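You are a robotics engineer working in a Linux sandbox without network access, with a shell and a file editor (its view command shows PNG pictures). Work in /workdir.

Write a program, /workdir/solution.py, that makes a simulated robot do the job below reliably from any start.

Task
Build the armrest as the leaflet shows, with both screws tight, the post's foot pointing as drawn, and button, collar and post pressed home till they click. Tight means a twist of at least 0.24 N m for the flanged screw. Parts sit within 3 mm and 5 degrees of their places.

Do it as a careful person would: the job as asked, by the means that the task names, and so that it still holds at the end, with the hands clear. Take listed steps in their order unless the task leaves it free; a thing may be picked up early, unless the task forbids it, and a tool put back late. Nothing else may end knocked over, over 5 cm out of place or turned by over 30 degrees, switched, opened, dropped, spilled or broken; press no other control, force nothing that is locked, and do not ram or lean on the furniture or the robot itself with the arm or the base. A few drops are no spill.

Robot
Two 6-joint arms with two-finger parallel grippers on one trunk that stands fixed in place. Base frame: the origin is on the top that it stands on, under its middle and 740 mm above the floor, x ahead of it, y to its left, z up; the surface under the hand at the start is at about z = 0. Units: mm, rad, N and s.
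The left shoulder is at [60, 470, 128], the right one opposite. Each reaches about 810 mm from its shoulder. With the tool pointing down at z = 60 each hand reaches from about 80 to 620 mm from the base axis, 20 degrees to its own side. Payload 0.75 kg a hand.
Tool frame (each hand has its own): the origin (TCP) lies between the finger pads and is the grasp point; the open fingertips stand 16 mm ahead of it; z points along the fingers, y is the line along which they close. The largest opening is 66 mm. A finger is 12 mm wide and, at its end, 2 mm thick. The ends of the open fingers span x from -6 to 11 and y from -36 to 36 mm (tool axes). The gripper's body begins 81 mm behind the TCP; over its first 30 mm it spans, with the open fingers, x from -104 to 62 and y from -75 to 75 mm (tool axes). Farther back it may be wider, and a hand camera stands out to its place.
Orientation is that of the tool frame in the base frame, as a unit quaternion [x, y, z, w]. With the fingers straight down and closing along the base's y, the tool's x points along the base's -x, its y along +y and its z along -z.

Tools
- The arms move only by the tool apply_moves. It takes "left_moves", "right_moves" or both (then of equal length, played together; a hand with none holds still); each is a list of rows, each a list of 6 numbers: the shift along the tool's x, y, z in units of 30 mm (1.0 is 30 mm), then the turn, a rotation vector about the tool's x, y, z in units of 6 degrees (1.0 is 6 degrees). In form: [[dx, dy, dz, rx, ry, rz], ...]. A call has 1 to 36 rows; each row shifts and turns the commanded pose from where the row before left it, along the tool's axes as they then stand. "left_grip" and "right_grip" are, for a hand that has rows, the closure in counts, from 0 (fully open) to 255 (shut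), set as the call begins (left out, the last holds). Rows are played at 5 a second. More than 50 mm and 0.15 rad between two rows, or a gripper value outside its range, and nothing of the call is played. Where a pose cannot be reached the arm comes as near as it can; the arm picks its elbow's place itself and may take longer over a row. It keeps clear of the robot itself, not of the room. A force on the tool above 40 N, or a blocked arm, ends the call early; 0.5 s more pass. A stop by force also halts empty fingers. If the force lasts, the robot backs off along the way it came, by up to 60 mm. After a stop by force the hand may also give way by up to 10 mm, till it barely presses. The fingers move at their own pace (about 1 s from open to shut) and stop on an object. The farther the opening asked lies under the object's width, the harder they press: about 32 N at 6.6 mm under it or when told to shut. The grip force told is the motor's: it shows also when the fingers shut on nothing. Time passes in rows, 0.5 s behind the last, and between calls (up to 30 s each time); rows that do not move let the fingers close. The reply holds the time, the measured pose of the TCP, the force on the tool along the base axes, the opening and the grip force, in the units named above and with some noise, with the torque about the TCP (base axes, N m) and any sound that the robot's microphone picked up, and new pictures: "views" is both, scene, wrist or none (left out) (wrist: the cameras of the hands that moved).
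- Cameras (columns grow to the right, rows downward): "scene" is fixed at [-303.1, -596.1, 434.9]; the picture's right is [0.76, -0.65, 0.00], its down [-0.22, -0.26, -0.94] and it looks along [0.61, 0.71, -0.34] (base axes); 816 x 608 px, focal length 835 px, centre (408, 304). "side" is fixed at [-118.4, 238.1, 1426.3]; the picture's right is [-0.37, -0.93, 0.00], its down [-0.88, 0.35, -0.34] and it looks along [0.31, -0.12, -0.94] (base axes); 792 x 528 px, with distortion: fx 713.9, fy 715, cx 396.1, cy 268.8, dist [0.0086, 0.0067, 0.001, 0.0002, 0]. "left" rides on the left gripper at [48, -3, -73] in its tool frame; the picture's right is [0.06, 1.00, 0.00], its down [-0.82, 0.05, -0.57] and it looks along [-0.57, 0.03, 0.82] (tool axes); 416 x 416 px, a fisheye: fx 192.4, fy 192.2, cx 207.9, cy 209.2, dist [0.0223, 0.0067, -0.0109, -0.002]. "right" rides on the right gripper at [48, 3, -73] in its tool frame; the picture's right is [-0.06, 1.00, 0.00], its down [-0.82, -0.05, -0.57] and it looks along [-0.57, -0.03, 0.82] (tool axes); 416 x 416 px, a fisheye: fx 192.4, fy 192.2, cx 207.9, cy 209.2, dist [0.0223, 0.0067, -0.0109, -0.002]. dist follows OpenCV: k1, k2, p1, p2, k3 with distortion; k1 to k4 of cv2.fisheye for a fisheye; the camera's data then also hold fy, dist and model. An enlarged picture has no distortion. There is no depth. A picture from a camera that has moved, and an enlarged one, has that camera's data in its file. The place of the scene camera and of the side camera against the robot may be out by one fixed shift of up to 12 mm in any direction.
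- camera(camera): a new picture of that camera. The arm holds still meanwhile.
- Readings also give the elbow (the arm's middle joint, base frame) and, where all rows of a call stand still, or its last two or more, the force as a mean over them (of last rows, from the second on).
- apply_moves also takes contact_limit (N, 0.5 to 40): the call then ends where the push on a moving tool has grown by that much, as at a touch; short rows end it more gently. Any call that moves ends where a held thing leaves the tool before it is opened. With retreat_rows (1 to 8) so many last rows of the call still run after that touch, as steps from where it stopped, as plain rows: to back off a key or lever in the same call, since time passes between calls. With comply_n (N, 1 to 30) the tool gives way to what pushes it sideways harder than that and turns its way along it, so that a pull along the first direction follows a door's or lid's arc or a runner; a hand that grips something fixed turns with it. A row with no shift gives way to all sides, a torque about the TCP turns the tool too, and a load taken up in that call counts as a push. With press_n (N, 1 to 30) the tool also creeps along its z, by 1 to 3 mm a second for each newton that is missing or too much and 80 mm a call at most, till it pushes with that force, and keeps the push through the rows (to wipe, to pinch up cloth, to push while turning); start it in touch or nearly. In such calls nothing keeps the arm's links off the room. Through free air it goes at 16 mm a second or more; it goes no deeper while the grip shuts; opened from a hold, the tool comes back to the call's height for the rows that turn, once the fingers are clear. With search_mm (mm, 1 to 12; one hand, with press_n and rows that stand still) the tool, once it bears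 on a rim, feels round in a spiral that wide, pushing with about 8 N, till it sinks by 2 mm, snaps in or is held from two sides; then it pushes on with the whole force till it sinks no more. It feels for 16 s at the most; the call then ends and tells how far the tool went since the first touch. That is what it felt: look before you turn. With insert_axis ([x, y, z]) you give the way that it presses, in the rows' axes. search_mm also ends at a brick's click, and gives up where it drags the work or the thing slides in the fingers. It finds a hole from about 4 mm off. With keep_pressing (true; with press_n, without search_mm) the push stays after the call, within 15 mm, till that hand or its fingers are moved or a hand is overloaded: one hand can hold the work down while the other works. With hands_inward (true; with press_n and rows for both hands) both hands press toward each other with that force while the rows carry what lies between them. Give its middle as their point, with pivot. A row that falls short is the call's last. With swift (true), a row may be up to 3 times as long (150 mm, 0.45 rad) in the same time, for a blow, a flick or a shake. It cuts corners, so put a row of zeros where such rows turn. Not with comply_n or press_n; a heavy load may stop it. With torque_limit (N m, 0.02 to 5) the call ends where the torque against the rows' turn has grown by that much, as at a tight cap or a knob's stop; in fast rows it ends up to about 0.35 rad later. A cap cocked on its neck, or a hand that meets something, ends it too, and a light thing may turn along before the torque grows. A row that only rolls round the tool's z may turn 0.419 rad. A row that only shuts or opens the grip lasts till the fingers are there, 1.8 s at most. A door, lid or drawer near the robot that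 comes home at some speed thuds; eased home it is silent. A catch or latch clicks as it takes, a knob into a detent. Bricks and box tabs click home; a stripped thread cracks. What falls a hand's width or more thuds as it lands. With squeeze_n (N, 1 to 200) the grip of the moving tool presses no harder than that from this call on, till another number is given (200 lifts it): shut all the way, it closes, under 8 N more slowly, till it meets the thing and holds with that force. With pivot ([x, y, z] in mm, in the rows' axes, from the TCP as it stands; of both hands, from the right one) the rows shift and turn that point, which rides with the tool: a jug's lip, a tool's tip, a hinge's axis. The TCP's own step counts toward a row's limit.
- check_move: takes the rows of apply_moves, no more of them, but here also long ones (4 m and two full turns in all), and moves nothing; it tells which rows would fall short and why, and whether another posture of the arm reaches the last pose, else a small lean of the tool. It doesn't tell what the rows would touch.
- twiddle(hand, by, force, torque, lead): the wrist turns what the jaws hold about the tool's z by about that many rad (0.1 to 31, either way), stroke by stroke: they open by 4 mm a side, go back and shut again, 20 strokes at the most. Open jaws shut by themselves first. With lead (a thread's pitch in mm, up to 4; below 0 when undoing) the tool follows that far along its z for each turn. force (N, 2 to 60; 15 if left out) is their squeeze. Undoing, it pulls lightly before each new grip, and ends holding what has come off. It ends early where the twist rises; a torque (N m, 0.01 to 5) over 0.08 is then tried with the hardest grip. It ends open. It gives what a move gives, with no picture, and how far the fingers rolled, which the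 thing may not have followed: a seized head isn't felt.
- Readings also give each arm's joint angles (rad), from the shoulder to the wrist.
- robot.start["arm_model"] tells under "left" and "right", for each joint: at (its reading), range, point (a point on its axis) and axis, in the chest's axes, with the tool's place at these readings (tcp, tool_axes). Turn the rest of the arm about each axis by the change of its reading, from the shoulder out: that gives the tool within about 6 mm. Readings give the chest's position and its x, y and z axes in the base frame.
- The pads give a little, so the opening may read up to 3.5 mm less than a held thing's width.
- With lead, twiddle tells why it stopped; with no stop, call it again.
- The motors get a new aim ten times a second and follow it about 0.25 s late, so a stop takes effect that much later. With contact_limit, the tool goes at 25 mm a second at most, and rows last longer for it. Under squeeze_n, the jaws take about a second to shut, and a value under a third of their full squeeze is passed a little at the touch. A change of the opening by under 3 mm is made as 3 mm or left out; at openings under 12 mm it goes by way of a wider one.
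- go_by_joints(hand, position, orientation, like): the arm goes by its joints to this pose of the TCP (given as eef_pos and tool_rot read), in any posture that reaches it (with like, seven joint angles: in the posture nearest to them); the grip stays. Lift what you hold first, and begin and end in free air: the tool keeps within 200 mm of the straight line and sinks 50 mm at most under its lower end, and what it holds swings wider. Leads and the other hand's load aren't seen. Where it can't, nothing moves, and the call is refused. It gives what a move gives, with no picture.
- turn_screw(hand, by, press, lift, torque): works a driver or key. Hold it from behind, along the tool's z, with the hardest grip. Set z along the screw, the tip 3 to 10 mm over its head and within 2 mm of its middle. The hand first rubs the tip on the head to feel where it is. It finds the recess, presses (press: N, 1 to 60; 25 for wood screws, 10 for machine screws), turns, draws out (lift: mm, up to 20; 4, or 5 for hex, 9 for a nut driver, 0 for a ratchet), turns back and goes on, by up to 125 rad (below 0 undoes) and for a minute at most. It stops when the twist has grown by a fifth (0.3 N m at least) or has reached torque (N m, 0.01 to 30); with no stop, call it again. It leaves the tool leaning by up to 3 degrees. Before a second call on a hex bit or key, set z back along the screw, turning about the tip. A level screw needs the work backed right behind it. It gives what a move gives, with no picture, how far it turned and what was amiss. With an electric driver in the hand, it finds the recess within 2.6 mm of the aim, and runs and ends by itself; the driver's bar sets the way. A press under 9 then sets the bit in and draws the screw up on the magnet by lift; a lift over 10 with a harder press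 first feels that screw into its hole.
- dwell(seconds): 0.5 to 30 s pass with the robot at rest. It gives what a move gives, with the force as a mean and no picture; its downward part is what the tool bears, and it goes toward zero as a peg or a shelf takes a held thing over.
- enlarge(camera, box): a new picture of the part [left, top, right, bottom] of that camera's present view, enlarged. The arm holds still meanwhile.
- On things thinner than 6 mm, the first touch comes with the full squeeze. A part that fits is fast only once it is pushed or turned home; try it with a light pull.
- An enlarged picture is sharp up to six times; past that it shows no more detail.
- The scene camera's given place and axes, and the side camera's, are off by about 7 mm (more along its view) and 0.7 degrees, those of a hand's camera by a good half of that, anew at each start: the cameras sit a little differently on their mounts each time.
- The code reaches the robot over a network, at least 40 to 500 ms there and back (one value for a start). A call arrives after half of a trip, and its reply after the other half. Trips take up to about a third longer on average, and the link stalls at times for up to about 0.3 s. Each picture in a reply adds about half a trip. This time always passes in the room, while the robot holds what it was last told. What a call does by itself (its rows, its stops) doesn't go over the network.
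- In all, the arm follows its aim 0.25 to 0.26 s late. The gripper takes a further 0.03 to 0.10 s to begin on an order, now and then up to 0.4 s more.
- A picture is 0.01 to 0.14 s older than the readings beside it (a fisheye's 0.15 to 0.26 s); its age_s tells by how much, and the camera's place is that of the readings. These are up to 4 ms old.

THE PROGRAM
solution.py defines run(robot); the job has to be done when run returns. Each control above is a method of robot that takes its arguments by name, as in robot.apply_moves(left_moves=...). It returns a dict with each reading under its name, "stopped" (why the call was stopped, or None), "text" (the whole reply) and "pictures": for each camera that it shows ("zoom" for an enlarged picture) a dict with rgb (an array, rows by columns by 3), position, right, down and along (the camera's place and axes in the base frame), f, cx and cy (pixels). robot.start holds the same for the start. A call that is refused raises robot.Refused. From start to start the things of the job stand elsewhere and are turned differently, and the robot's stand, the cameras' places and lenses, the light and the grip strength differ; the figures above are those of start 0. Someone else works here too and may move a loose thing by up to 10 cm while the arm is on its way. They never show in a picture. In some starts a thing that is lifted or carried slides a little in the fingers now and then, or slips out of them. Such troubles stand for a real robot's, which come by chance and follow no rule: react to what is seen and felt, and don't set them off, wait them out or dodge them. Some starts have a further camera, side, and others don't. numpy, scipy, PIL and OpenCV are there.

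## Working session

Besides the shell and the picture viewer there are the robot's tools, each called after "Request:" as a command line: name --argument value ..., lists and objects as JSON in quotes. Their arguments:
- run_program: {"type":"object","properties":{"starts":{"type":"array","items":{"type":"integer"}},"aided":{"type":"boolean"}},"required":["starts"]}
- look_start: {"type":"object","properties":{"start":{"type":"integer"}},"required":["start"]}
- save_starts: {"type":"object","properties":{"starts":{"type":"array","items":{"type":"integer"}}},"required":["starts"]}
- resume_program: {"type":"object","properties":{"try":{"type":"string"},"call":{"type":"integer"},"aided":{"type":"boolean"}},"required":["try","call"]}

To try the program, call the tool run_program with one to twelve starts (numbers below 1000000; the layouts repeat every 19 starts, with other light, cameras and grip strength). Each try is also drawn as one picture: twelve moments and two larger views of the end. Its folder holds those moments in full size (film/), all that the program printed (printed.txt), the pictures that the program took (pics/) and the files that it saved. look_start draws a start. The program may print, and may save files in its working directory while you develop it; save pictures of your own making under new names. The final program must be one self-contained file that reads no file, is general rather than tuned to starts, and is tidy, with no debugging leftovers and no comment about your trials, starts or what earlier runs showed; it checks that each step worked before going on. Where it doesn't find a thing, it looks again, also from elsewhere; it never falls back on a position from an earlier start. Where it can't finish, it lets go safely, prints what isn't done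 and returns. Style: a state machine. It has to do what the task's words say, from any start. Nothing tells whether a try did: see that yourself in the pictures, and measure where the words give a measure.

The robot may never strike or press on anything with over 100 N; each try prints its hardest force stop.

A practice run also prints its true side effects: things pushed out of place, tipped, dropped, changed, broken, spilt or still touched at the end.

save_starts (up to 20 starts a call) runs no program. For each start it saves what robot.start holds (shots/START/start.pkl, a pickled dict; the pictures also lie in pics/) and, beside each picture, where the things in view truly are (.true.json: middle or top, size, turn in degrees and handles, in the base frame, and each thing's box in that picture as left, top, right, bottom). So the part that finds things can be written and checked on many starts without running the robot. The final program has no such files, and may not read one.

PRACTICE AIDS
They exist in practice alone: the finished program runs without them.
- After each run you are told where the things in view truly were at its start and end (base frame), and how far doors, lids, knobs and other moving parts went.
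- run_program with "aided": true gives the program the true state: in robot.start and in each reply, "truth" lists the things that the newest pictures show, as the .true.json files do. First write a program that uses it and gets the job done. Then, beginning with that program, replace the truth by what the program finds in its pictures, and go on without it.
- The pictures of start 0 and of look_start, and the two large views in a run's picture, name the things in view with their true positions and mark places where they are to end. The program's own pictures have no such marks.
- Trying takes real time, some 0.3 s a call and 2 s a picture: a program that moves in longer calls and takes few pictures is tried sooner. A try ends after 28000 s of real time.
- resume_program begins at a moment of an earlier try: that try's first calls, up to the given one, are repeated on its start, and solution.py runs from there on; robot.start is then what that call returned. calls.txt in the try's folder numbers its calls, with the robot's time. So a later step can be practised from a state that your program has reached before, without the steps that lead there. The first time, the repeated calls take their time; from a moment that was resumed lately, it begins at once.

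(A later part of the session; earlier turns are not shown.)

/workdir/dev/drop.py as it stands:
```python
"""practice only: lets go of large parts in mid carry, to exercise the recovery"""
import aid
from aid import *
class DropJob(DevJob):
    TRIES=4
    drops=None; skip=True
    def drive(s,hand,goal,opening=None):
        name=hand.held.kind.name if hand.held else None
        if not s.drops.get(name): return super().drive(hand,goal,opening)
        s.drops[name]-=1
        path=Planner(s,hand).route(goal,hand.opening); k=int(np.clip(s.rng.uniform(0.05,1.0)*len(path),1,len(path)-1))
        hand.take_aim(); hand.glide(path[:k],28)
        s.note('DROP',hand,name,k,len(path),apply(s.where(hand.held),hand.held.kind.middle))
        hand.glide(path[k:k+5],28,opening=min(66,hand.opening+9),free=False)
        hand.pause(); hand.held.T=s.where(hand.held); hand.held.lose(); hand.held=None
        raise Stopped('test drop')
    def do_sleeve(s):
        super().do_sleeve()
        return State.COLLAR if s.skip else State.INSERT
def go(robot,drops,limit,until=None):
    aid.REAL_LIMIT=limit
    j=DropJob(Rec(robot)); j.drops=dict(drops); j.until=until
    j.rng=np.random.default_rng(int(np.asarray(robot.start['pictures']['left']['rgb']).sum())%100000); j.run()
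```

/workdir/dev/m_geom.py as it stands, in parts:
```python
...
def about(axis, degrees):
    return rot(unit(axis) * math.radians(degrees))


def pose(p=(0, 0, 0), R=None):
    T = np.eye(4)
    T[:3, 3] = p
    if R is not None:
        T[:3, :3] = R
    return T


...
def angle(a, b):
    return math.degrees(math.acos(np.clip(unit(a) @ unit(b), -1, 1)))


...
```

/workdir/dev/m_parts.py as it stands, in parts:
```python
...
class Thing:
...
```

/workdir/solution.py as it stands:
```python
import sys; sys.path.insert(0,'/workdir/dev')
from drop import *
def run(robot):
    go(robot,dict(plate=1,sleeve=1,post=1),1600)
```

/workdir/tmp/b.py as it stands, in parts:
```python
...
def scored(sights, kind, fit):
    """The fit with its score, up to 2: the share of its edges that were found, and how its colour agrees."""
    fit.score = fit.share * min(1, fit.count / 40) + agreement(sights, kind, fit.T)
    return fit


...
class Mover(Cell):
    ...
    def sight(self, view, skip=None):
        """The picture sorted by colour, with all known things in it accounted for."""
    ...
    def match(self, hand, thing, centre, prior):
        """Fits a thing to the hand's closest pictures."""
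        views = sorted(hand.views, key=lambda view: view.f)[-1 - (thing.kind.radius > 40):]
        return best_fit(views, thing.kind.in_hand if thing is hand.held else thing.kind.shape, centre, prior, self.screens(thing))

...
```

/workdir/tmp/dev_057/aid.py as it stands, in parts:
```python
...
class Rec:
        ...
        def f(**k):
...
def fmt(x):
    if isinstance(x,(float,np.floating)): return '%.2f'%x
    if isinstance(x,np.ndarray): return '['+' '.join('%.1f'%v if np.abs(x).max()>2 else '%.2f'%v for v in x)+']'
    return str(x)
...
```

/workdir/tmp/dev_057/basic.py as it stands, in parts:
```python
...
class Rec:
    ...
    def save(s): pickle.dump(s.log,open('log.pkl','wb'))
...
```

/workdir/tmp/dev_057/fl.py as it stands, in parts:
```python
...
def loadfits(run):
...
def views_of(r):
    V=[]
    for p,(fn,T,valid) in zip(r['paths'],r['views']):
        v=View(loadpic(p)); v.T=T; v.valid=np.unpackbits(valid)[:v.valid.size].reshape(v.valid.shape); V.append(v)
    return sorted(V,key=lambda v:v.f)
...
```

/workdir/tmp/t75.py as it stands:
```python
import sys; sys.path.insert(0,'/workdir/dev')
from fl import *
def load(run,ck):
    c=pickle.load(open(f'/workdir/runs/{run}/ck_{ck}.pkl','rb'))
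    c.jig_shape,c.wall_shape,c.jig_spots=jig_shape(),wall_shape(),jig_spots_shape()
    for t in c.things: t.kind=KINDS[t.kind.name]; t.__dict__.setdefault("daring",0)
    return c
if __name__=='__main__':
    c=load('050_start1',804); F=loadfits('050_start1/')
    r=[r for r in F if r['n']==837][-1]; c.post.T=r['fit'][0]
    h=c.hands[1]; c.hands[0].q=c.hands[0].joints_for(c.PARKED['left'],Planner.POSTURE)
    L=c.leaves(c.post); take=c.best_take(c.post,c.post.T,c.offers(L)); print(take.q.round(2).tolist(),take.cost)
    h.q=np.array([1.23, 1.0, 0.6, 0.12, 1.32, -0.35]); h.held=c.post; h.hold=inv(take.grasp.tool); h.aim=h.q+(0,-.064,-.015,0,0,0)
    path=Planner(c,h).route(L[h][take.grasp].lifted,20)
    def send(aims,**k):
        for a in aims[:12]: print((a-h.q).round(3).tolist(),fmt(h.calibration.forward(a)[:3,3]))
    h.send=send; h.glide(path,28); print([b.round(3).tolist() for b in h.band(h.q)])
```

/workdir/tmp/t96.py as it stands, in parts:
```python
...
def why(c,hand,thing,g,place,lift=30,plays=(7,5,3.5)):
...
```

```bash
cd /workdir; cp tmp/good_057.py solution.py; f(){ grep -v " jig\| refit\| key \|at grasp\|closed\|pushed\| slid\|mount " runs/059_start$1/log.txt | awk -v a=$2 '/DROP/{n++} n>=a' | head -$3 | cut -c1-175; echo; }; f 0 3 22; f 6 2 5; f 7 1 8; f 11 4 6 ; f 11 3 8; f 13 3 6; python - <<'E'
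from PIL import Image
w=Image.new('RGB',(1620,800))
for i,n in enumerate((6,7,11,13)):
    a=Image.open(f'/workdir/runs/059_start{n}/film.png'); w.paste(a.crop((50,600,590,1000)),(540*(i%3),400*(i//3)))
w.paste(Image.open('/workdir/runs/059_start7/film.png').crop((700,600,1240,1000)),(540,400))
w.paste(Image.open('/workdir/runs/059_start13/film.png').crop((700,600,1240,1000)),(1080,400))
w.save('/workdir/tmp/v.png')
E
```

```text
261 365s DROP r post 19 43 [416.2 10.5 250.1]
263 TROUBLE POST m_hand.Stopped: test drop ['step', 'do_post', 'mount', 'set_in', 'travel', 'drive']
274 384s large  post sh 0.52 n 387 sc 1.23 moved  p [389.6 79.8 42.3] tilt 81 ERR [-51.6 -36.1 18.3] yaw 8 tilt 76 z -37.0 #44
274 384s pick l post 20 10.56 15.27 30
278 392s inspect l post sh 0.53 n 364 sc 1.13 moved [0.9 -3.7 2.9 1.0 6.9 1.6] p [390.5 76.1 45.2] tilt 76 ERR [-50.7 -39.8 21.2] yaw 8 tilt 76 z -37.0 #45
287 404s leave l 73.02 8.53 28
292 412s hold l post sh 0.97 n 247 sc 0.00 moved [-0.1 -3.1 -0.8 -3.5 0.0 -0.2] p [370.6 19.8 250.1] tilt 4 ERR [71.4 -1.1 2.1] yaw 90 tilt 4 z 169.0 #47
295 416s hold l post sh 0.84 n 108 sc 0.00 moved [0.02 -0.12 0.32 0.15 -0.03 0.27] p [368.6 25.4 232.9] tilt 1 ERR [71.4 -0.5 1.9] yaw 91 tilt 1 z 153.0 #49
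297 418s lowered l -0.67 [-1.6 -0.2 -2.1] [0.9 0.2 -8.7]
  [309 apply_moves] None snap
315 441s state  CLEAR
checkpoint 315 CLEAR real 699 cpu 79
316 447s state  DONE
checkpoint 316 DONE real 703 cpu 79

158 209s DROP l sleeve 47 82 [460.7 110.1 193.5]
160 TROUBLE SLEEVE m_hand.Stopped: test drop ['step', 'do_sleeve', 'do_sleeve', 'mount', 'set_in', 'travel', 'drive']
178 231s large  sleeve sh 0.90 n 1169 sc 1.62 moved  p [492.0 181.1 17.5] tilt 93 ERR [-0.12 0.33 -1.49] yaw 177 tilt 93 z -5.0 #28
178 TROUBLE SLEEVE m_hand.Trouble: no hand can take the sleeve as it lies ['step', 'do_sleeve', 'do_sleeve', 'mount', 'set_in', 'fetch', 'rearrange']
196 266s large  sleeve sh 0.84 n 1241 sc 1.42 moved  p [491.8 181.7 19.5] tilt 94 ERR [-0.39 0.92 0.53] yaw 177 tilt 93 z -5.0 #30

80 125s DROP l plate 7 29 [399.9 166.8 93.9]
82 TROUBLE PLATE m_hand.Stopped: test drop ['step', 'do_plate', 'mount', 'set_in', 'travel', 'drive']
100 148s large  plate sh 0.74 n 531 sc 1.54 moved  p [396.2 147.4 9.1] tilt 1 ERR [-0.5 -3.3 -3.9] yaw 0 tilt 29 z 0.0 #15
100 TROUBLE PLATE m_hand.Trouble: no hand can take the plate as it lies ['step', 'do_plate', 'mount', 'set_in', 'fetch', 'rearrange']
118 174s large  plate sh 0.69 n 569 sc 1.44 moved  p [396.6 147.6 22.0] tilt 4 ERR [-0.1 -3.1 9.0] yaw 0 tilt 29 z 0.0 #17
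118 TROUBLE PLATE m_hand.Trouble: no hand can take the plate as it lies ['step', 'do_plate', 'mount', 'set_in', 'fetch', 'rearrange']
136 198s large  plate sh 0.70 n 580 sc 1.45 moved  p [396.7 147.7 22.3] tilt 5 ERR [-0.1 -3.0 9.3] yaw 0 tilt 29 z 0.0 #19
136 198s pick l plate 48 0.00 48.79 62


339 484s DROP l sleeve 29 31 [417.3 13.4 126.2]
341 TROUBLE SLEEVE m_hand.Stopped: test drop ['step', 'do_sleeve', 'do_sleeve', 'mount', 'set_in', 'travel', 'drive']
363 504s confirm r sleeve sh 0.54 n 972 sc 0.00 moved [-4.6 -2.2 6.2 -0.6 -0.9 0.1] p [395.5 -16.6 98.3] tilt 1 ERR [-32.3 -24.2 3.3] yaw -95 tilt 22 z 38.0 #56
363 504s askew r sleeve sh 0.52 n 959 sc 0.00 moved [-3.8 -2.1 6.4 -0.7 0.3 0.2] p [396.3 -16.6 98.5] tilt 1 ERR [-31.5 -24.2 3.5] yaw -95 tilt 22 z 38.0 #57
363 504s pick r sleeve 31.20 19.49 1.57 45
367 509s inspect r sleeve sh 0.49 n 637 sc 0.88 moved [6.6 1.1 -0.0 1.1 5.9 0.1] p [402.2 -15.5 98.3] tilt 5 ERR [-25.7 -23.1 3.3] yaw -95 tilt 22 z 38.0 #58
369 509s pick l sleeve 31.20 29.84 1.49 45
374 518s inspect l sleeve sh 0.45 n 572 sc 0.45 moved [6.6 -0.3 -2.9 -2.8 -5.0 -4.7] p [408.7 -15.9 95.4] tilt 2 ERR [-19.1 -23.4 0.4] yaw -95 tilt 21 z 38.0 #59

335 455s DROP r post 54 55 [438.0 -6.8 252.4]
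  [336 apply_moves] None thud
337 TROUBLE POST m_hand.Stopped: test drop ['step', 'do_post', 'mount', 'set_in', 'travel', 'drive']
347 469s large  post sh 0.75 n 393 sc 1.66 moved  p [531.4 156.2 46.0] tilt 89 ERR [1.02 -0.37 -1.96] yaw -17 tilt 89 z -2.0 #49
347 TROUBLE POST m_hand.Trouble: no hand can take the post as it lies ['step', 'do_post', 'mount', 'set_in', 'fetch', 'rearrange']
358 486s large  post sh 0.87 n 734 sc 1.78 moved  p [530.2 155.0 47.5] tilt 90 ERR [-0.18 -1.60 -0.50] yaw -17 tilt 89 z -2.0 #50
```

View /workdir/tmp/v.png

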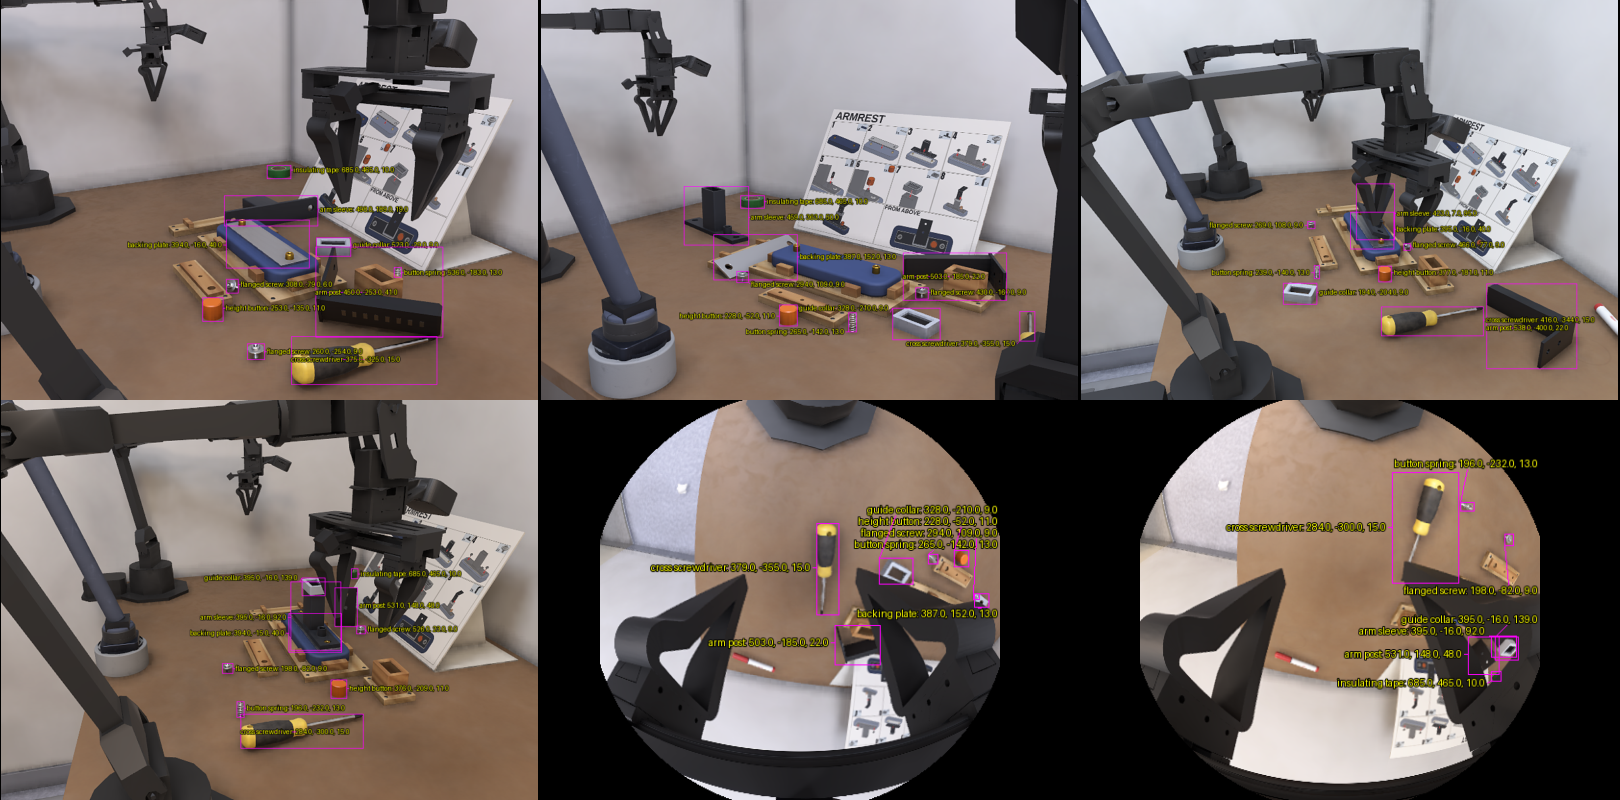

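```bash
cd /workdir && cat dev/fl.py | head -30; cat > tmp/t113.py <<'E'
import sys; sys.path.insert(0,'/workdir/dev'); sys.path.insert(0,'/workdir/tmp')
from t96 import *
import glob
def last(run,kind,n=None):
    ck=max(int(f.split('_')[-1][:-4]) for f in glob.glob(f'/workdir/runs/{run}/ck_*.pkl'))
    c=load(run,ck); c.note=lambda *a:None; return c
if __name__=='__main__':
  for run,name,mid,R in (('059_start6','sleeve',(492,181,19),about(EZ,177)@about(EX,93.4)),('059_start6','sleeve',(492,181,19),about(EZ,-3)@about(EX,-93.4)),('059_start13','post',(530.2,155,47.5),about(EZ,-17)@about(EX,89)),('059_start13','post',(530.2,155,47.5),about(EZ,163)@about(EX,89))):
    c=last(run,name); s=getattr(c,name); s.T=pose(vec(*mid)-R@s.kind.middle,R)
    print(run,'jig',fmt(c.jig[:3,3]),'top',fmt(s.T[:3,2]),'origin',fmt(s.T[:3,3]),'leaflet',fmt(c.leaflet.T[:3,3]))
    for h in c.hands:
        for g in s.kind.grasps:
            w=why(c,h,s,g,s.T)
            if w and 'None' not in w: print(' ',h.side,g.point[2],g.width,round(angle(g.tool[:3,2],-EZ)),w[:110])
E
python tmp/t113.py; python tools_montage.py tmp/v.png 2 0.7 runs/059_start0/n045_inspect.jpg runs/059_start0/n047_hold.jpg runs/059_start11/n058_inspect.jpg runs/059_start7/n020_inspect.jpg; grep -n "def post_shape" -A10 dev/m_shapes.py;  grep -n "def leaflet_shape" -A14 dev/m_shapes.py
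```

```text
"""loads fits.pkl of a run with its pictures"""
import sys; sys.path.insert(0,'/workdir/dev')
from aid import *
from util import *
import glob,re
def loadfits(run):
    d=(f'/workdir/runs/{run}' if os.path.isdir(f'/workdir/runs/{run}') else sorted(glob.glob(f'/workdir/runs/{run}*'))[0]).rstrip('/'); F=[]; f=open(d+'/fits.pkl','rb')
    while True:
        try: F.append(pickle.load(f))
        except Exception: break
    pics=sorted(glob.glob(d+'/pics/*.png'),key=lambda p:int(os.path.basename(p).split('_')[0])); pics=[p for p in pics if not os.path.basename(p).startswith('000')]
    calls=[int(l.split()[0]) for l in open(d+'/calls.txt') if l.split()[-1] in('camera','enlarge')]
    m=dict(zip(calls[::-1],pics[::-1]))
    for r in F: r['paths']=[m.get(int(v[0].split('_')[0])) if v[0] else None for v in r['views']]; r['run']=os.path.basename(d)
    return F
def views_of(r):
    V=[]
    for p,(fn,T,valid) in zip(r['paths'],r['views']):
        v=View(loadpic(p)); v.T=T; v.valid=np.unpackbits(valid)[:v.valid.size].reshape(v.valid.shape); V.append(v)
    return sorted(V,key=lambda v:v.f)
JS=jig_shape()
def others_of(r): return [(KINDS[k].shape,T,1.0) for k,T in r['things']]+[(JS,r['jig'],-0.6)]
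def err_of(r,T):
    p=apply(T,KINDS[r['kind']].middle)
    if not r['truth'] or r['shift0'] is None: return None
    return min((p-apply(r['shift0'],t['centre']) for t in r['truth']),key=np.linalg.norm)
059_start6 jig [390.5 -23.8 -0.0] top [0.05 1.00 -0.06] origin [489.4 131.2 22.0] leaflet [579.4 17.1 0.0]
  left 70.0 51.2 40 lean 53 load 0.694 arm 60 stretch 463 [[-11.7, -inf], [-11.7, -inf], [-11.7, -inf]]
  left 70.0 51.2 48 lean 45 load 0.694 arm 60 stretch 469 [[11.2, -2.3], [11.2, -2.4], [11.2, -2.5]]
  left 70.0 51.2 60 lean 33 load 0.699 arm 60 stretch 481 [[11.7, -2.4], [11.7, -2.5], [11.7, -2.6]]
  left 70.0 51.2 40 lean 53 load 0.695 arm 60 stretch 465 [[5.8, -2.2], [5.8, -2.3], [5.8, -2.4]]
  left 70.0 51.2 48 lean 45 load 0.695 arm 60 stretch 471 [[11.4, -2.4], [11.4, -2.5], [11.4, -2.6]]
  left 70.0 51.2 60 lean 33 load 0.701 arm 60 stretch 483 [[11.7, -2.4], [11.7, -2.6], [11.7, -2.6]]
  left 55.0 51.2 75 lean 18 load 0.722 arm 60 stretch 505 [[13.3, -8.0], [13.3, -8.1], [13.3, -8.2]]
  left 55.0 51.2 90 lean 3 load 0.747 arm 60 stretch 532 [[14.3, -7.9], [14.3, -7.9], [14.3, -7.9]]
  left 55.0 51.2 105 lean 12 load 0.778 arm 60 stretch 563 [[13.7, -8.7], [13.7, -8.7], [13.7, -8.7]]
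  left 55.0 51.2 120 lean 27 load 0.812 arm 60 stretch 594 [[12.9, -9.6], [12.9, -9.6], [12.9, -8.8]]
  left 55.0 51.2 75 lean 18 load 0.726 arm 60 stretch 509 [[13.3, -8.1], [13.3, -8.2], [13.3, -8.3]]
  left 55.0 51.2 90 lean 3 load 0.752 arm 60 stretch 535 [[14.3, -7.9], [14.3, -7.9], [14.3, -7.9]]
  left 55.0 51.2 105 lean 12 load 0.784 arm 60 stretch 566 [[13.7, -8.8], [13.7, -8.8], [13.7, -8.8]]
  left 55.0 51.2 120 lean 27 load 0.818 arm 60 stretch 597 [[12.8, -9.6], [12.8, -9.6], [12.8, -8.8]]
059_start6 jig [390.5 -23.8 -0.0] top [0.05 1.00 -0.06] origin [489.4 131.2 22.0] leaflet [579.4 17.1 0.0]
  left 70.0 51.2 40 lean 53 load 0.695 arm 60 stretch 465 [[5.8, -2.2], [5.8, -2.3], [5.8, -2.4]]
  left 70.0 51.2 48 lean 45 load 0.695 arm 60 stretch 471 [[11.4, -2.4], [11.4, -2.5], [11.4, -2.6]]
  left 70.0 51.2 60 lean 33 load 0.701 arm 60 stretch 483 [[11.7, -2.4], [11.7, -2.6], [11.7, -2.6]]
  left 70.0 51.2 40 lean 53 load 0.694 arm 60 stretch 463 [[-11.7, -inf], [-11.7, -inf], [-11.7, -inf]]
  left 70.0 51.2 48 lean 45 load 0.694 arm 60 stretch 469 [[11.2, -2.3], [11.2, -2.4], [11.2, -2.5]]
  left 70.0 51.2 60 lean 33 load 0.699 arm 60 stretch 481 [[11.7, -2.4], [11.7, -2.5], [11.7, -2.6]]
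  left 55.0 51.2 75 lean 18 load 0.726 arm 60 stretch 509 [[13.3, -8.1], [13.3, -8.2], [13.3, -8.3]]
  left 55.0 51.2 90 lean 3 load 0.752 arm 60 stretch 535 [[14.3, -7.9], [14.3, -7.9], [14.3, -7.9]]
  left 55.0 51.2 105 lean 12 load 0.784 arm 60 stretch 566 [[13.7, -8.8], [13.7, -8.8], [13.7, -8.8]]
  left 55.0 51.2 120 lean 27 load 0.818 arm 60 stretch 597 [[12.8, -9.6], [12.8, -9.6], [12.8, -8.8]]
  left 55.0 51.2 75 lean 18 load 0.722 arm 60 stretch 505 [[13.3, -8.0], [13.3, -8.1], [13.3, -8.2]]
  left 55.0 51.2 90 lean 3 load 0.747 arm 60 stretch 532 [[14.3, -7.9], [14.3, -7.9], [14.3, -7.9]]
  left 55.0 51.2 105 lean 12 load 0.778 arm 60 stretch 563 [[13.7, -8.7], [13.7, -8.7], [13.7, -8.7]]
  left 55.0 51.2 120 lean 27 load 0.812 arm 60 stretch 594 [[12.9, -9.6], [12.9, -9.6], [12.9, -8.8]]
059_start13 jig [395.0 -6.9 -0.0] top [-0.29 -0.96 0.02] origin [553.0 229.4 9.6] leaflet [583.7 33.9 0.4]
059_start13 jig [395.0 -6.9 -0.0] top [0.29 0.96 0.02] origin [507.4 80.6 9.6] leaflet [583.7 33.9 0.4]
144:def post_shape():
145-    shape = Shape(2.0)
146-    shape.block(0, 0, 2, 150, 20, 10, trim=2, foot=True)
147-    shape.block(0, 36.5, 150, 155, 24, 48.5, trim=1)
148-    return shape
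149-
150-
151-def driver_shape(handle=1.0, shaft=0.4, bit=2.0, shoulder=1.0):
152-    """The screwdriver stands on its tip. The arguments weigh the edges of its sections."""
153-    shape = Shape(1.2)
154-    shape.lathe([(0, 0.4), (3, 2.45), (14, 2.45)], weight=bit)
165:def leaflet_shape():
166-    """The stand's sheet leans back toward +x from its front edge, which runs along y."""
167-    shape = Shape(6.0)
168-    shape.line((0, -210, 0.5), (0, 210, 0.5), -EX, EZ, weight=2)
169-    for s in (1, -1):
170-        shape.line((0, s * 210, 1), (140, s * 210, 265), -EX, s * EY)
171-    for front in np.r_[0:80:7, 84:140:14]:
172-        shape.solid((front + 195) / 2, 0, 0, 1.9 * (front + (7 if front < 80 else 14)), (195 - front) / 2, 210)
173-    return shape
174-
175-
176-def stand_shape():
177-    """The robot's own foot and the feet of its arms, in the base frame."""
178-    shape = Shape()
179-    shape.drum(0, 0, 0, 130, 60, weight=0)
```

View /workdir/tmp/v.png

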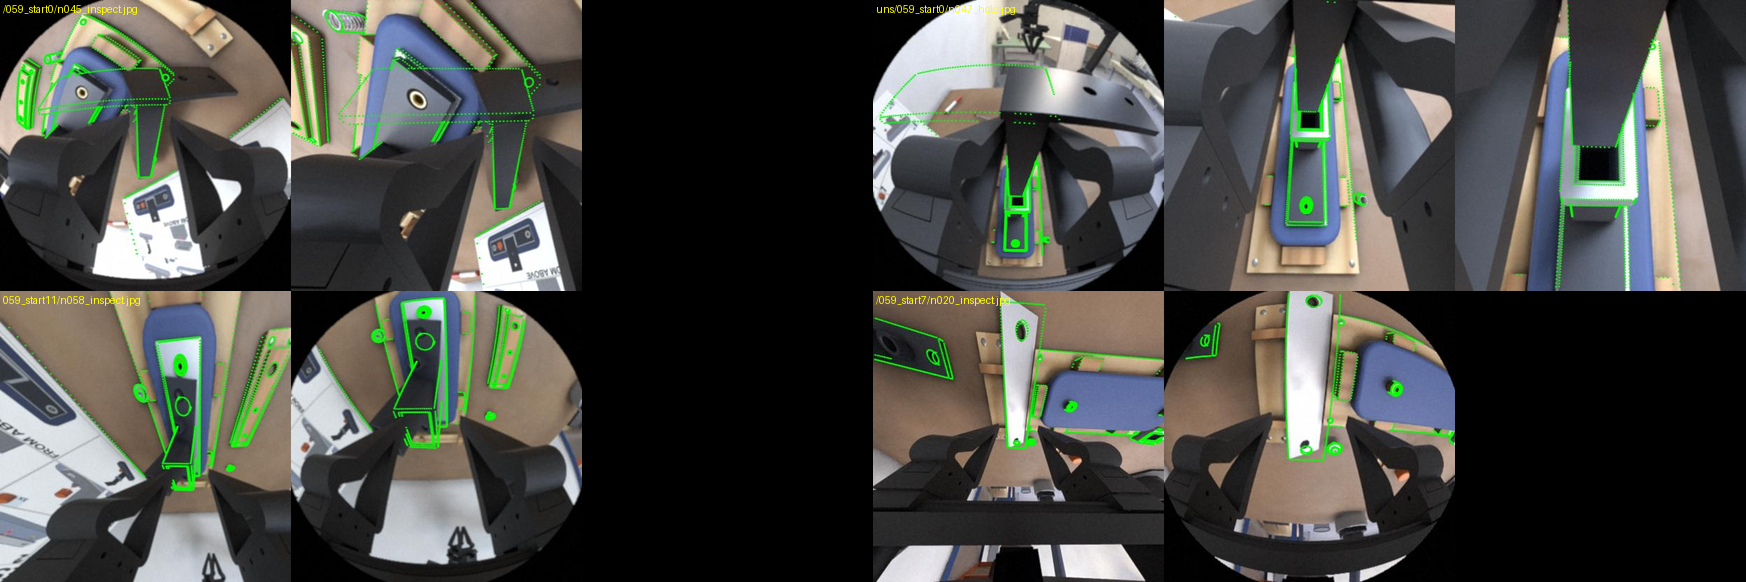

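```bash
cd /workdir && f(){ grep -v " jig\| refit\| key \|at grasp\|closed\|pushed\| slid\|mount " runs/059_start$1/log.txt | awk -v a=$2 '/DROP/{n++} n>=a' | sed -n "$3p" | cut -c1-170; echo; }; f 17 1 1,12; f 11 3 9,14; grep -h "pick . plate" runs/059_*/log.txt | awk '$8>8' | head; cat > tmp/t114.py <<'E'
import sys; sys.path.insert(0,'/workdir/dev'); sys.path.insert(0,'/workdir/tmp')
from t75 import *
import glob
FL=pose(R=about(EZ,180))
def cell_for(run,r):
    c=load(run,min(int(f.split('_')[-1][:-4]) for f in glob.glob(f'/workdir/runs/{run}/ck_*.pkl'))); c.note=lambda *a:None
    th=[t for t in c.things if t.kind.name==r['kind']][0]
    c.things=[Thing(KINDS[k],T) for k,T in r['things']]+[th]; th.T=r['start']; c.jig=r['jig']
    h=c.hands[0]; h.views=views_of(r); return c,h,th
if __name__=='__main__':
  for run in ('059_start0','059_start2','059_start5','059_start10','059_start17','058_start79'):
    for r in loadfits(run+'/'):
        if r['kind']=='post' and r['by']=='inspect':
            c,h,th=cell_for(run,r); S=[c.sight(h.views[-1],th)]
            print(run,r['n'],['%.2f/%.2f'%(f.share,f.score) for f in (scored(S,POST,c.match(h,th,T,r['prior'])) for T in (r['start'],r['start']@FL))])
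E
python tmp/t114.py
```

```text
78 150s DROP l plate 22 23 [349.0 45.3 81.4]
80 TROUBLE PLATE m_hand.Stopped: test drop ['step', 'do_plate', 'mount', 'set_in', 'travel', 'drive']
102 175s confirm r plate sh 0.67 n 442 sc 0.00 moved [3.9 1.2 9.8 0.2 -2.8 5.2] p [350.3 34.8 49.9] tilt 3 ERR [0.9 -10.7 -2.1] yaw -85 tilt 0 z 50.0 #16
102 175s pick l plate 48 10.39 3.22 62
107 185s inspect l plate sh 0.99 n 506 sc 0.99 moved [-1.3 10.5 1.9 -0.2 2.1 -0.1] p [349.1 45.3 51.8] tilt 1 ERR [-0.34 -0.21 -0.21] yaw -85 tilt 0 z 50.0 #17
112 195s leave l 10.03 1.53 56
118 197s hold l plate sh 0.96 n 348 sc 0.00 moved [0.12 -0.26 -0.34 -0.10 1.21 0.19] p [346.5 34.1 81.6] tilt 1 ERR [0.06 0.63 -0.40] yaw -90 tilt 1 z 79.0 #19
122 203s hold l plate sh 0.98 n 350 sc 0.00 moved [-0.01 0.16 0.30 0.11 -0.15 0.04] p [347.8 33.3 56.7] tilt 0 ERR [-0.59 -0.19 1.69] yaw -90 tilt 1 z 52.0 #21
122 TROUBLE PLATE m_hand.Trouble: the plate has shifted too far in the fingers ['step', 'do_plate', 'mount', 'set_in', 'enter', 'study']
128 209s hold l plate sh 0.97 n 399 sc 0.00 moved [0.00 -0.17 -0.46 -0.16 -0.01 -0.04] p [349.6 34.7 83.8] tilt 2 ERR [0.15 0.24 -0.16] yaw -85 tilt 2 z 80.0 #22
131 215s put l plate [-0.99 0.44 -0.33] [-1.1 0.8 3.0]
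154 241s confirm r plate sh 0.66 n 432 sc 0.00 moved [3.2 -0.0 10.5 0.4 0.3 5.2] p [349.2 33.6 50.6] tilt 0 ERR [0.8 -11.9 -1.4] yaw -85 tilt 0 z 50.0 #25

383 530s large  sleeve sh 0.44 n 416 sc 1.16 moved  p [433.5 10.9 65.3] tilt 129 ERR [5.6 2.4 -29.7] yaw -95 tilt 21 z 38.0 #60
383 TROUBLE SLEEVE m_hand.Trouble: no hand can take the sleeve as it lies ['step', 'do_sleeve', 'do_sleeve', 'mount', 'set_in', 'fetch', 'rearrange']
404 555s confirm r sleeve sh 0.36 n 536 sc 0.00 moved [-0.8 -0.4 -2.7 -2.5 -2.5 1.1] p [399.3 -14.9 89.5] tilt 4 ERR [-28.6 -23.4 -5.5] yaw -95 tilt 21 z 38.0 #63
404 555s askew r sleeve sh 0.44 n 624 sc 0.00 moved [0.3 -0.9 13.7 -1.7 -1.6 0.5] p [400.4 -15.4 105.8] tilt 2 ERR [-27.5 -24.0 10.8] yaw -95 tilt 21 z 38.0 #64
412 564s large  sleeve sh 0.45 n 359 sc 1.17 moved  p [438.1 20.4 62.2] tilt 132 ERR [10.3 11.9 -32.8] yaw -95 tilt 21 z 38.0 #65
412 TROUBLE SLEEVE m_hand.Trouble: no hand can take the sleeve as it lies ['step', 'do_sleeve', 'do_sleeve', 'mount', 'set_in', 'fetch', 'rearrange']

109 178s pick l plate 48 13.40 32.25 62
98 159s pick l plate 48 0.00 32.32 62
103 139s pick r plate 48 6.93 16.04 62
136 198s pick l plate 48 0.00 48.79 62Traceback (most recent call last):
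  File "/workdir/tmp/t114.py", line 15, in <module>
    print(run,r['n'],['%.2f/%.2f'%(f.share,f.score) for f in (scored(S,POST,c.match(h,th,T,r['prior'])) for T in (r['start'],r['start']@FL))])
                                                             ^^^^^^^^^^^^^^^^^^^^^^^^^^^^^^^^^^^^^^^^^^^^^^^^^^^^^^^^^^^^^^^^^^^^^^^^^^^^^^^
  File "/workdir/tmp/t114.py", line 15, in <genexpr>
    print(run,r['n'],['%.2f/%.2f'%(f.share,f.score) for f in (scored(S,POST,c.match(h,th,T,r['prior'])) for T in (r['start'],r['start']@FL))])
                                                                            ~~~~~~~^^^^^^^^^^^^^^^^^^^
  File "/workdir/dev/aid.py", line 72, in match
    s.true_of(thing.kind,start[:3,3])
    ~~~~~~~~~^^^^^^^^^^^^^^^^^^^^^^^^
  File "/workdir/dev/aid.py", line 40, in true_of
    ts=[t for t in s.robot.truth if NAMES.get(t['name']) is kind]
                   ^^^^^^^^^^^^^
AttributeError: 'NoneType' object has no attribute 'truth'
```

```bash
cd /workdir && sed -i 's/    c.things=\[Thing/    c.__class__=Job; c.things=[Thing/' tmp/t114.py && python tmp/t114.py; sed -n 5,143p dev/m_find.py | grep -v "^$" | sed -n '1,200p' | grep -n "def explain" -A22 | cut -d- -f2- ; grep -n "^def likeness" -A36 dev/m_find.py | cut -d- -f2-
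```

```text
059_start0 252 ['0.97/1.52', '0.67/1.22']
059_start0 278 ['0.53/1.13', '0.60/1.33']
059_start2 279 ['0.85/1.57', '0.67/1.28']
059_start2 301 ['0.98/1.67', '0.69/1.15']
059_start5 338 ['0.98/1.74', '0.60/1.09']
059_start5 363 ['0.70/1.33', '0.73/1.50']
059_start5 375 ['0.99/1.55', '0.83/1.41']
059_start5 405 ['0.96/1.68', '0.70/1.18']
059_start10 384 ['0.96/1.70', '0.72/1.33']
059_start10 409 ['0.98/1.72', '0.62/1.13']
059_start17 381 ['0.95/1.81', '0.66/1.15']
059_start17 409 ['0.99/1.56', '0.62/1.09']
059_start17 442 ['0.99/1.79', '0.74/1.41']
059_start17 510 ['0.98/1.76', '0.60/1.16']
059_start17 538 ['1.00/1.73', '0.66/1.10']
058_start79 775 ['0.98/1.55', '0.62/1.14']
058_start79 805 ['0.97/1.56', '0.68/1.15']
058_start79 829 ['0.99/1.61', '0.62/1.16']
058_start79 858 ['0.97/1.83', '0.67/1.02']
76:    def explain(self, shape, T, claim=None):
        """Takes in a known thing; its colour counts for nothing else, or only that of `claim`."""
        self.depth = np.minimum(self.depth, self.distances(shape, T, -1.0))
        self.claimed |= np.isfinite(self.distances(claim or shape, T, 3.0))
    def patches(self):
        """The middles and areas of the patches on the bench that nothing known explains."""
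        far = np.linalg.norm(self.floor - self.eye, axis=2)
        strange = (1 - self.maps["bench"]) * (self.valid & self.within & ~self.claimed & (far < 560))
        labels, count = ndimage.label(strange > 0.3, np.ones((3, 3)))
        found = []
        for k in range(1, count + 1):
            chosen = labels == k
            area = (strange[chosen] * (2 * far[chosen] / self.view.f) ** 2).sum()
            middle = np.average(self.floor[chosen], 0, strange[chosen])
            found.append((middle + (self.eye - middle) * 10 / self.eye[2], area))
        return [(middle, area) for middle, area in found if area > 30]
    def read(self, colour, points):
        """How much of a colour there is at each point, and how much that reading counts."""
        pixels = self.view.project(points)
        col, row = np.clip(np.rint(pixels / 2), 0, len(self.valid) - 1).astype(int).T
        far = np.linalg.norm(points - self.eye, axis=1)
        weight = self.view.shows(pixels, 0) * (far < self.depth[row, col] + 6) * np.minimum(1, (350 / far) ** 2)
        return self.maps[colour][row, col], weight * np.where(self.claimed[row, col], 0.15, 1)
134:def likeness(sights, marks, axes, origins):
    """How well a thing's marks have their colours, for one set of axes at many places."""
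    total, count = 0.0, 0
    for colour, points in marks.items():
        spots = (origins[:, None] + points @ axes.T).reshape(-1, 3)
        value, weight = np.array([sight.read(colour, spots) for sight in sights]).transpose(1, 0, 2)
        total += (((value * weight).sum(0) + 0.04) / (weight.sum(0) + 0.1)).reshape(len(origins), -1).sum(1)
        count += len(points)
    return total / count


def propose(sights, kind, rest, places, yaws):
    """The likeliest poses of a thing that rests in this way on one of these places."""
    colour, points = next(iter(kind.marks.items()))
    anchor, few = points[0], {name: marks[1::3] for name, marks in kind.marks.items()}
    places = places + apply(rest, anchor)[2] * EZ
    places = places[np.argsort(-likeness(sights, {colour: np.zeros((1, 3))}, np.eye(3), places))[:1500]]
    found = []
    for yaw in [0] if kind.round and abs(rest[2, 2]) > 0.99 else yaws:
        R = about(EZ, yaw) @ rest[:3, :3]
        origins = places - R @ anchor
        origins = origins[np.argsort(-likeness(sights, few, R, origins))[:150]]
        scores = likeness(sights, kind.marks, R, origins)
        top = origins[scores.argmax()]
        alike = (scores > scores.max() - 0.02) & (np.linalg.norm((origins - top) * (1, 1, 50), axis=1) < 0.3 * kind.radius + 3)
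        found.append((scores.max(), pose(origins[alike].mean(0), R)))
    kept = []
    for score, T in sorted(found, key=lambda option: -option[0]):
        if score > 0.35 and all(apart(T @ twin, other)[1] > 18 for other in kept for twin in kind.twins[:1 if kind.round else 4]):
            kept.append(T)
    return kept[:6]


def scored(sights, kind, fit):
    """The fit with its score, up to 2: the share of its edges that were found, and how its colour agrees."""
    fit.score = fit.share * min(1, fit.count / 40) + agreement(sights, kind, fit.T)
    return fit
```

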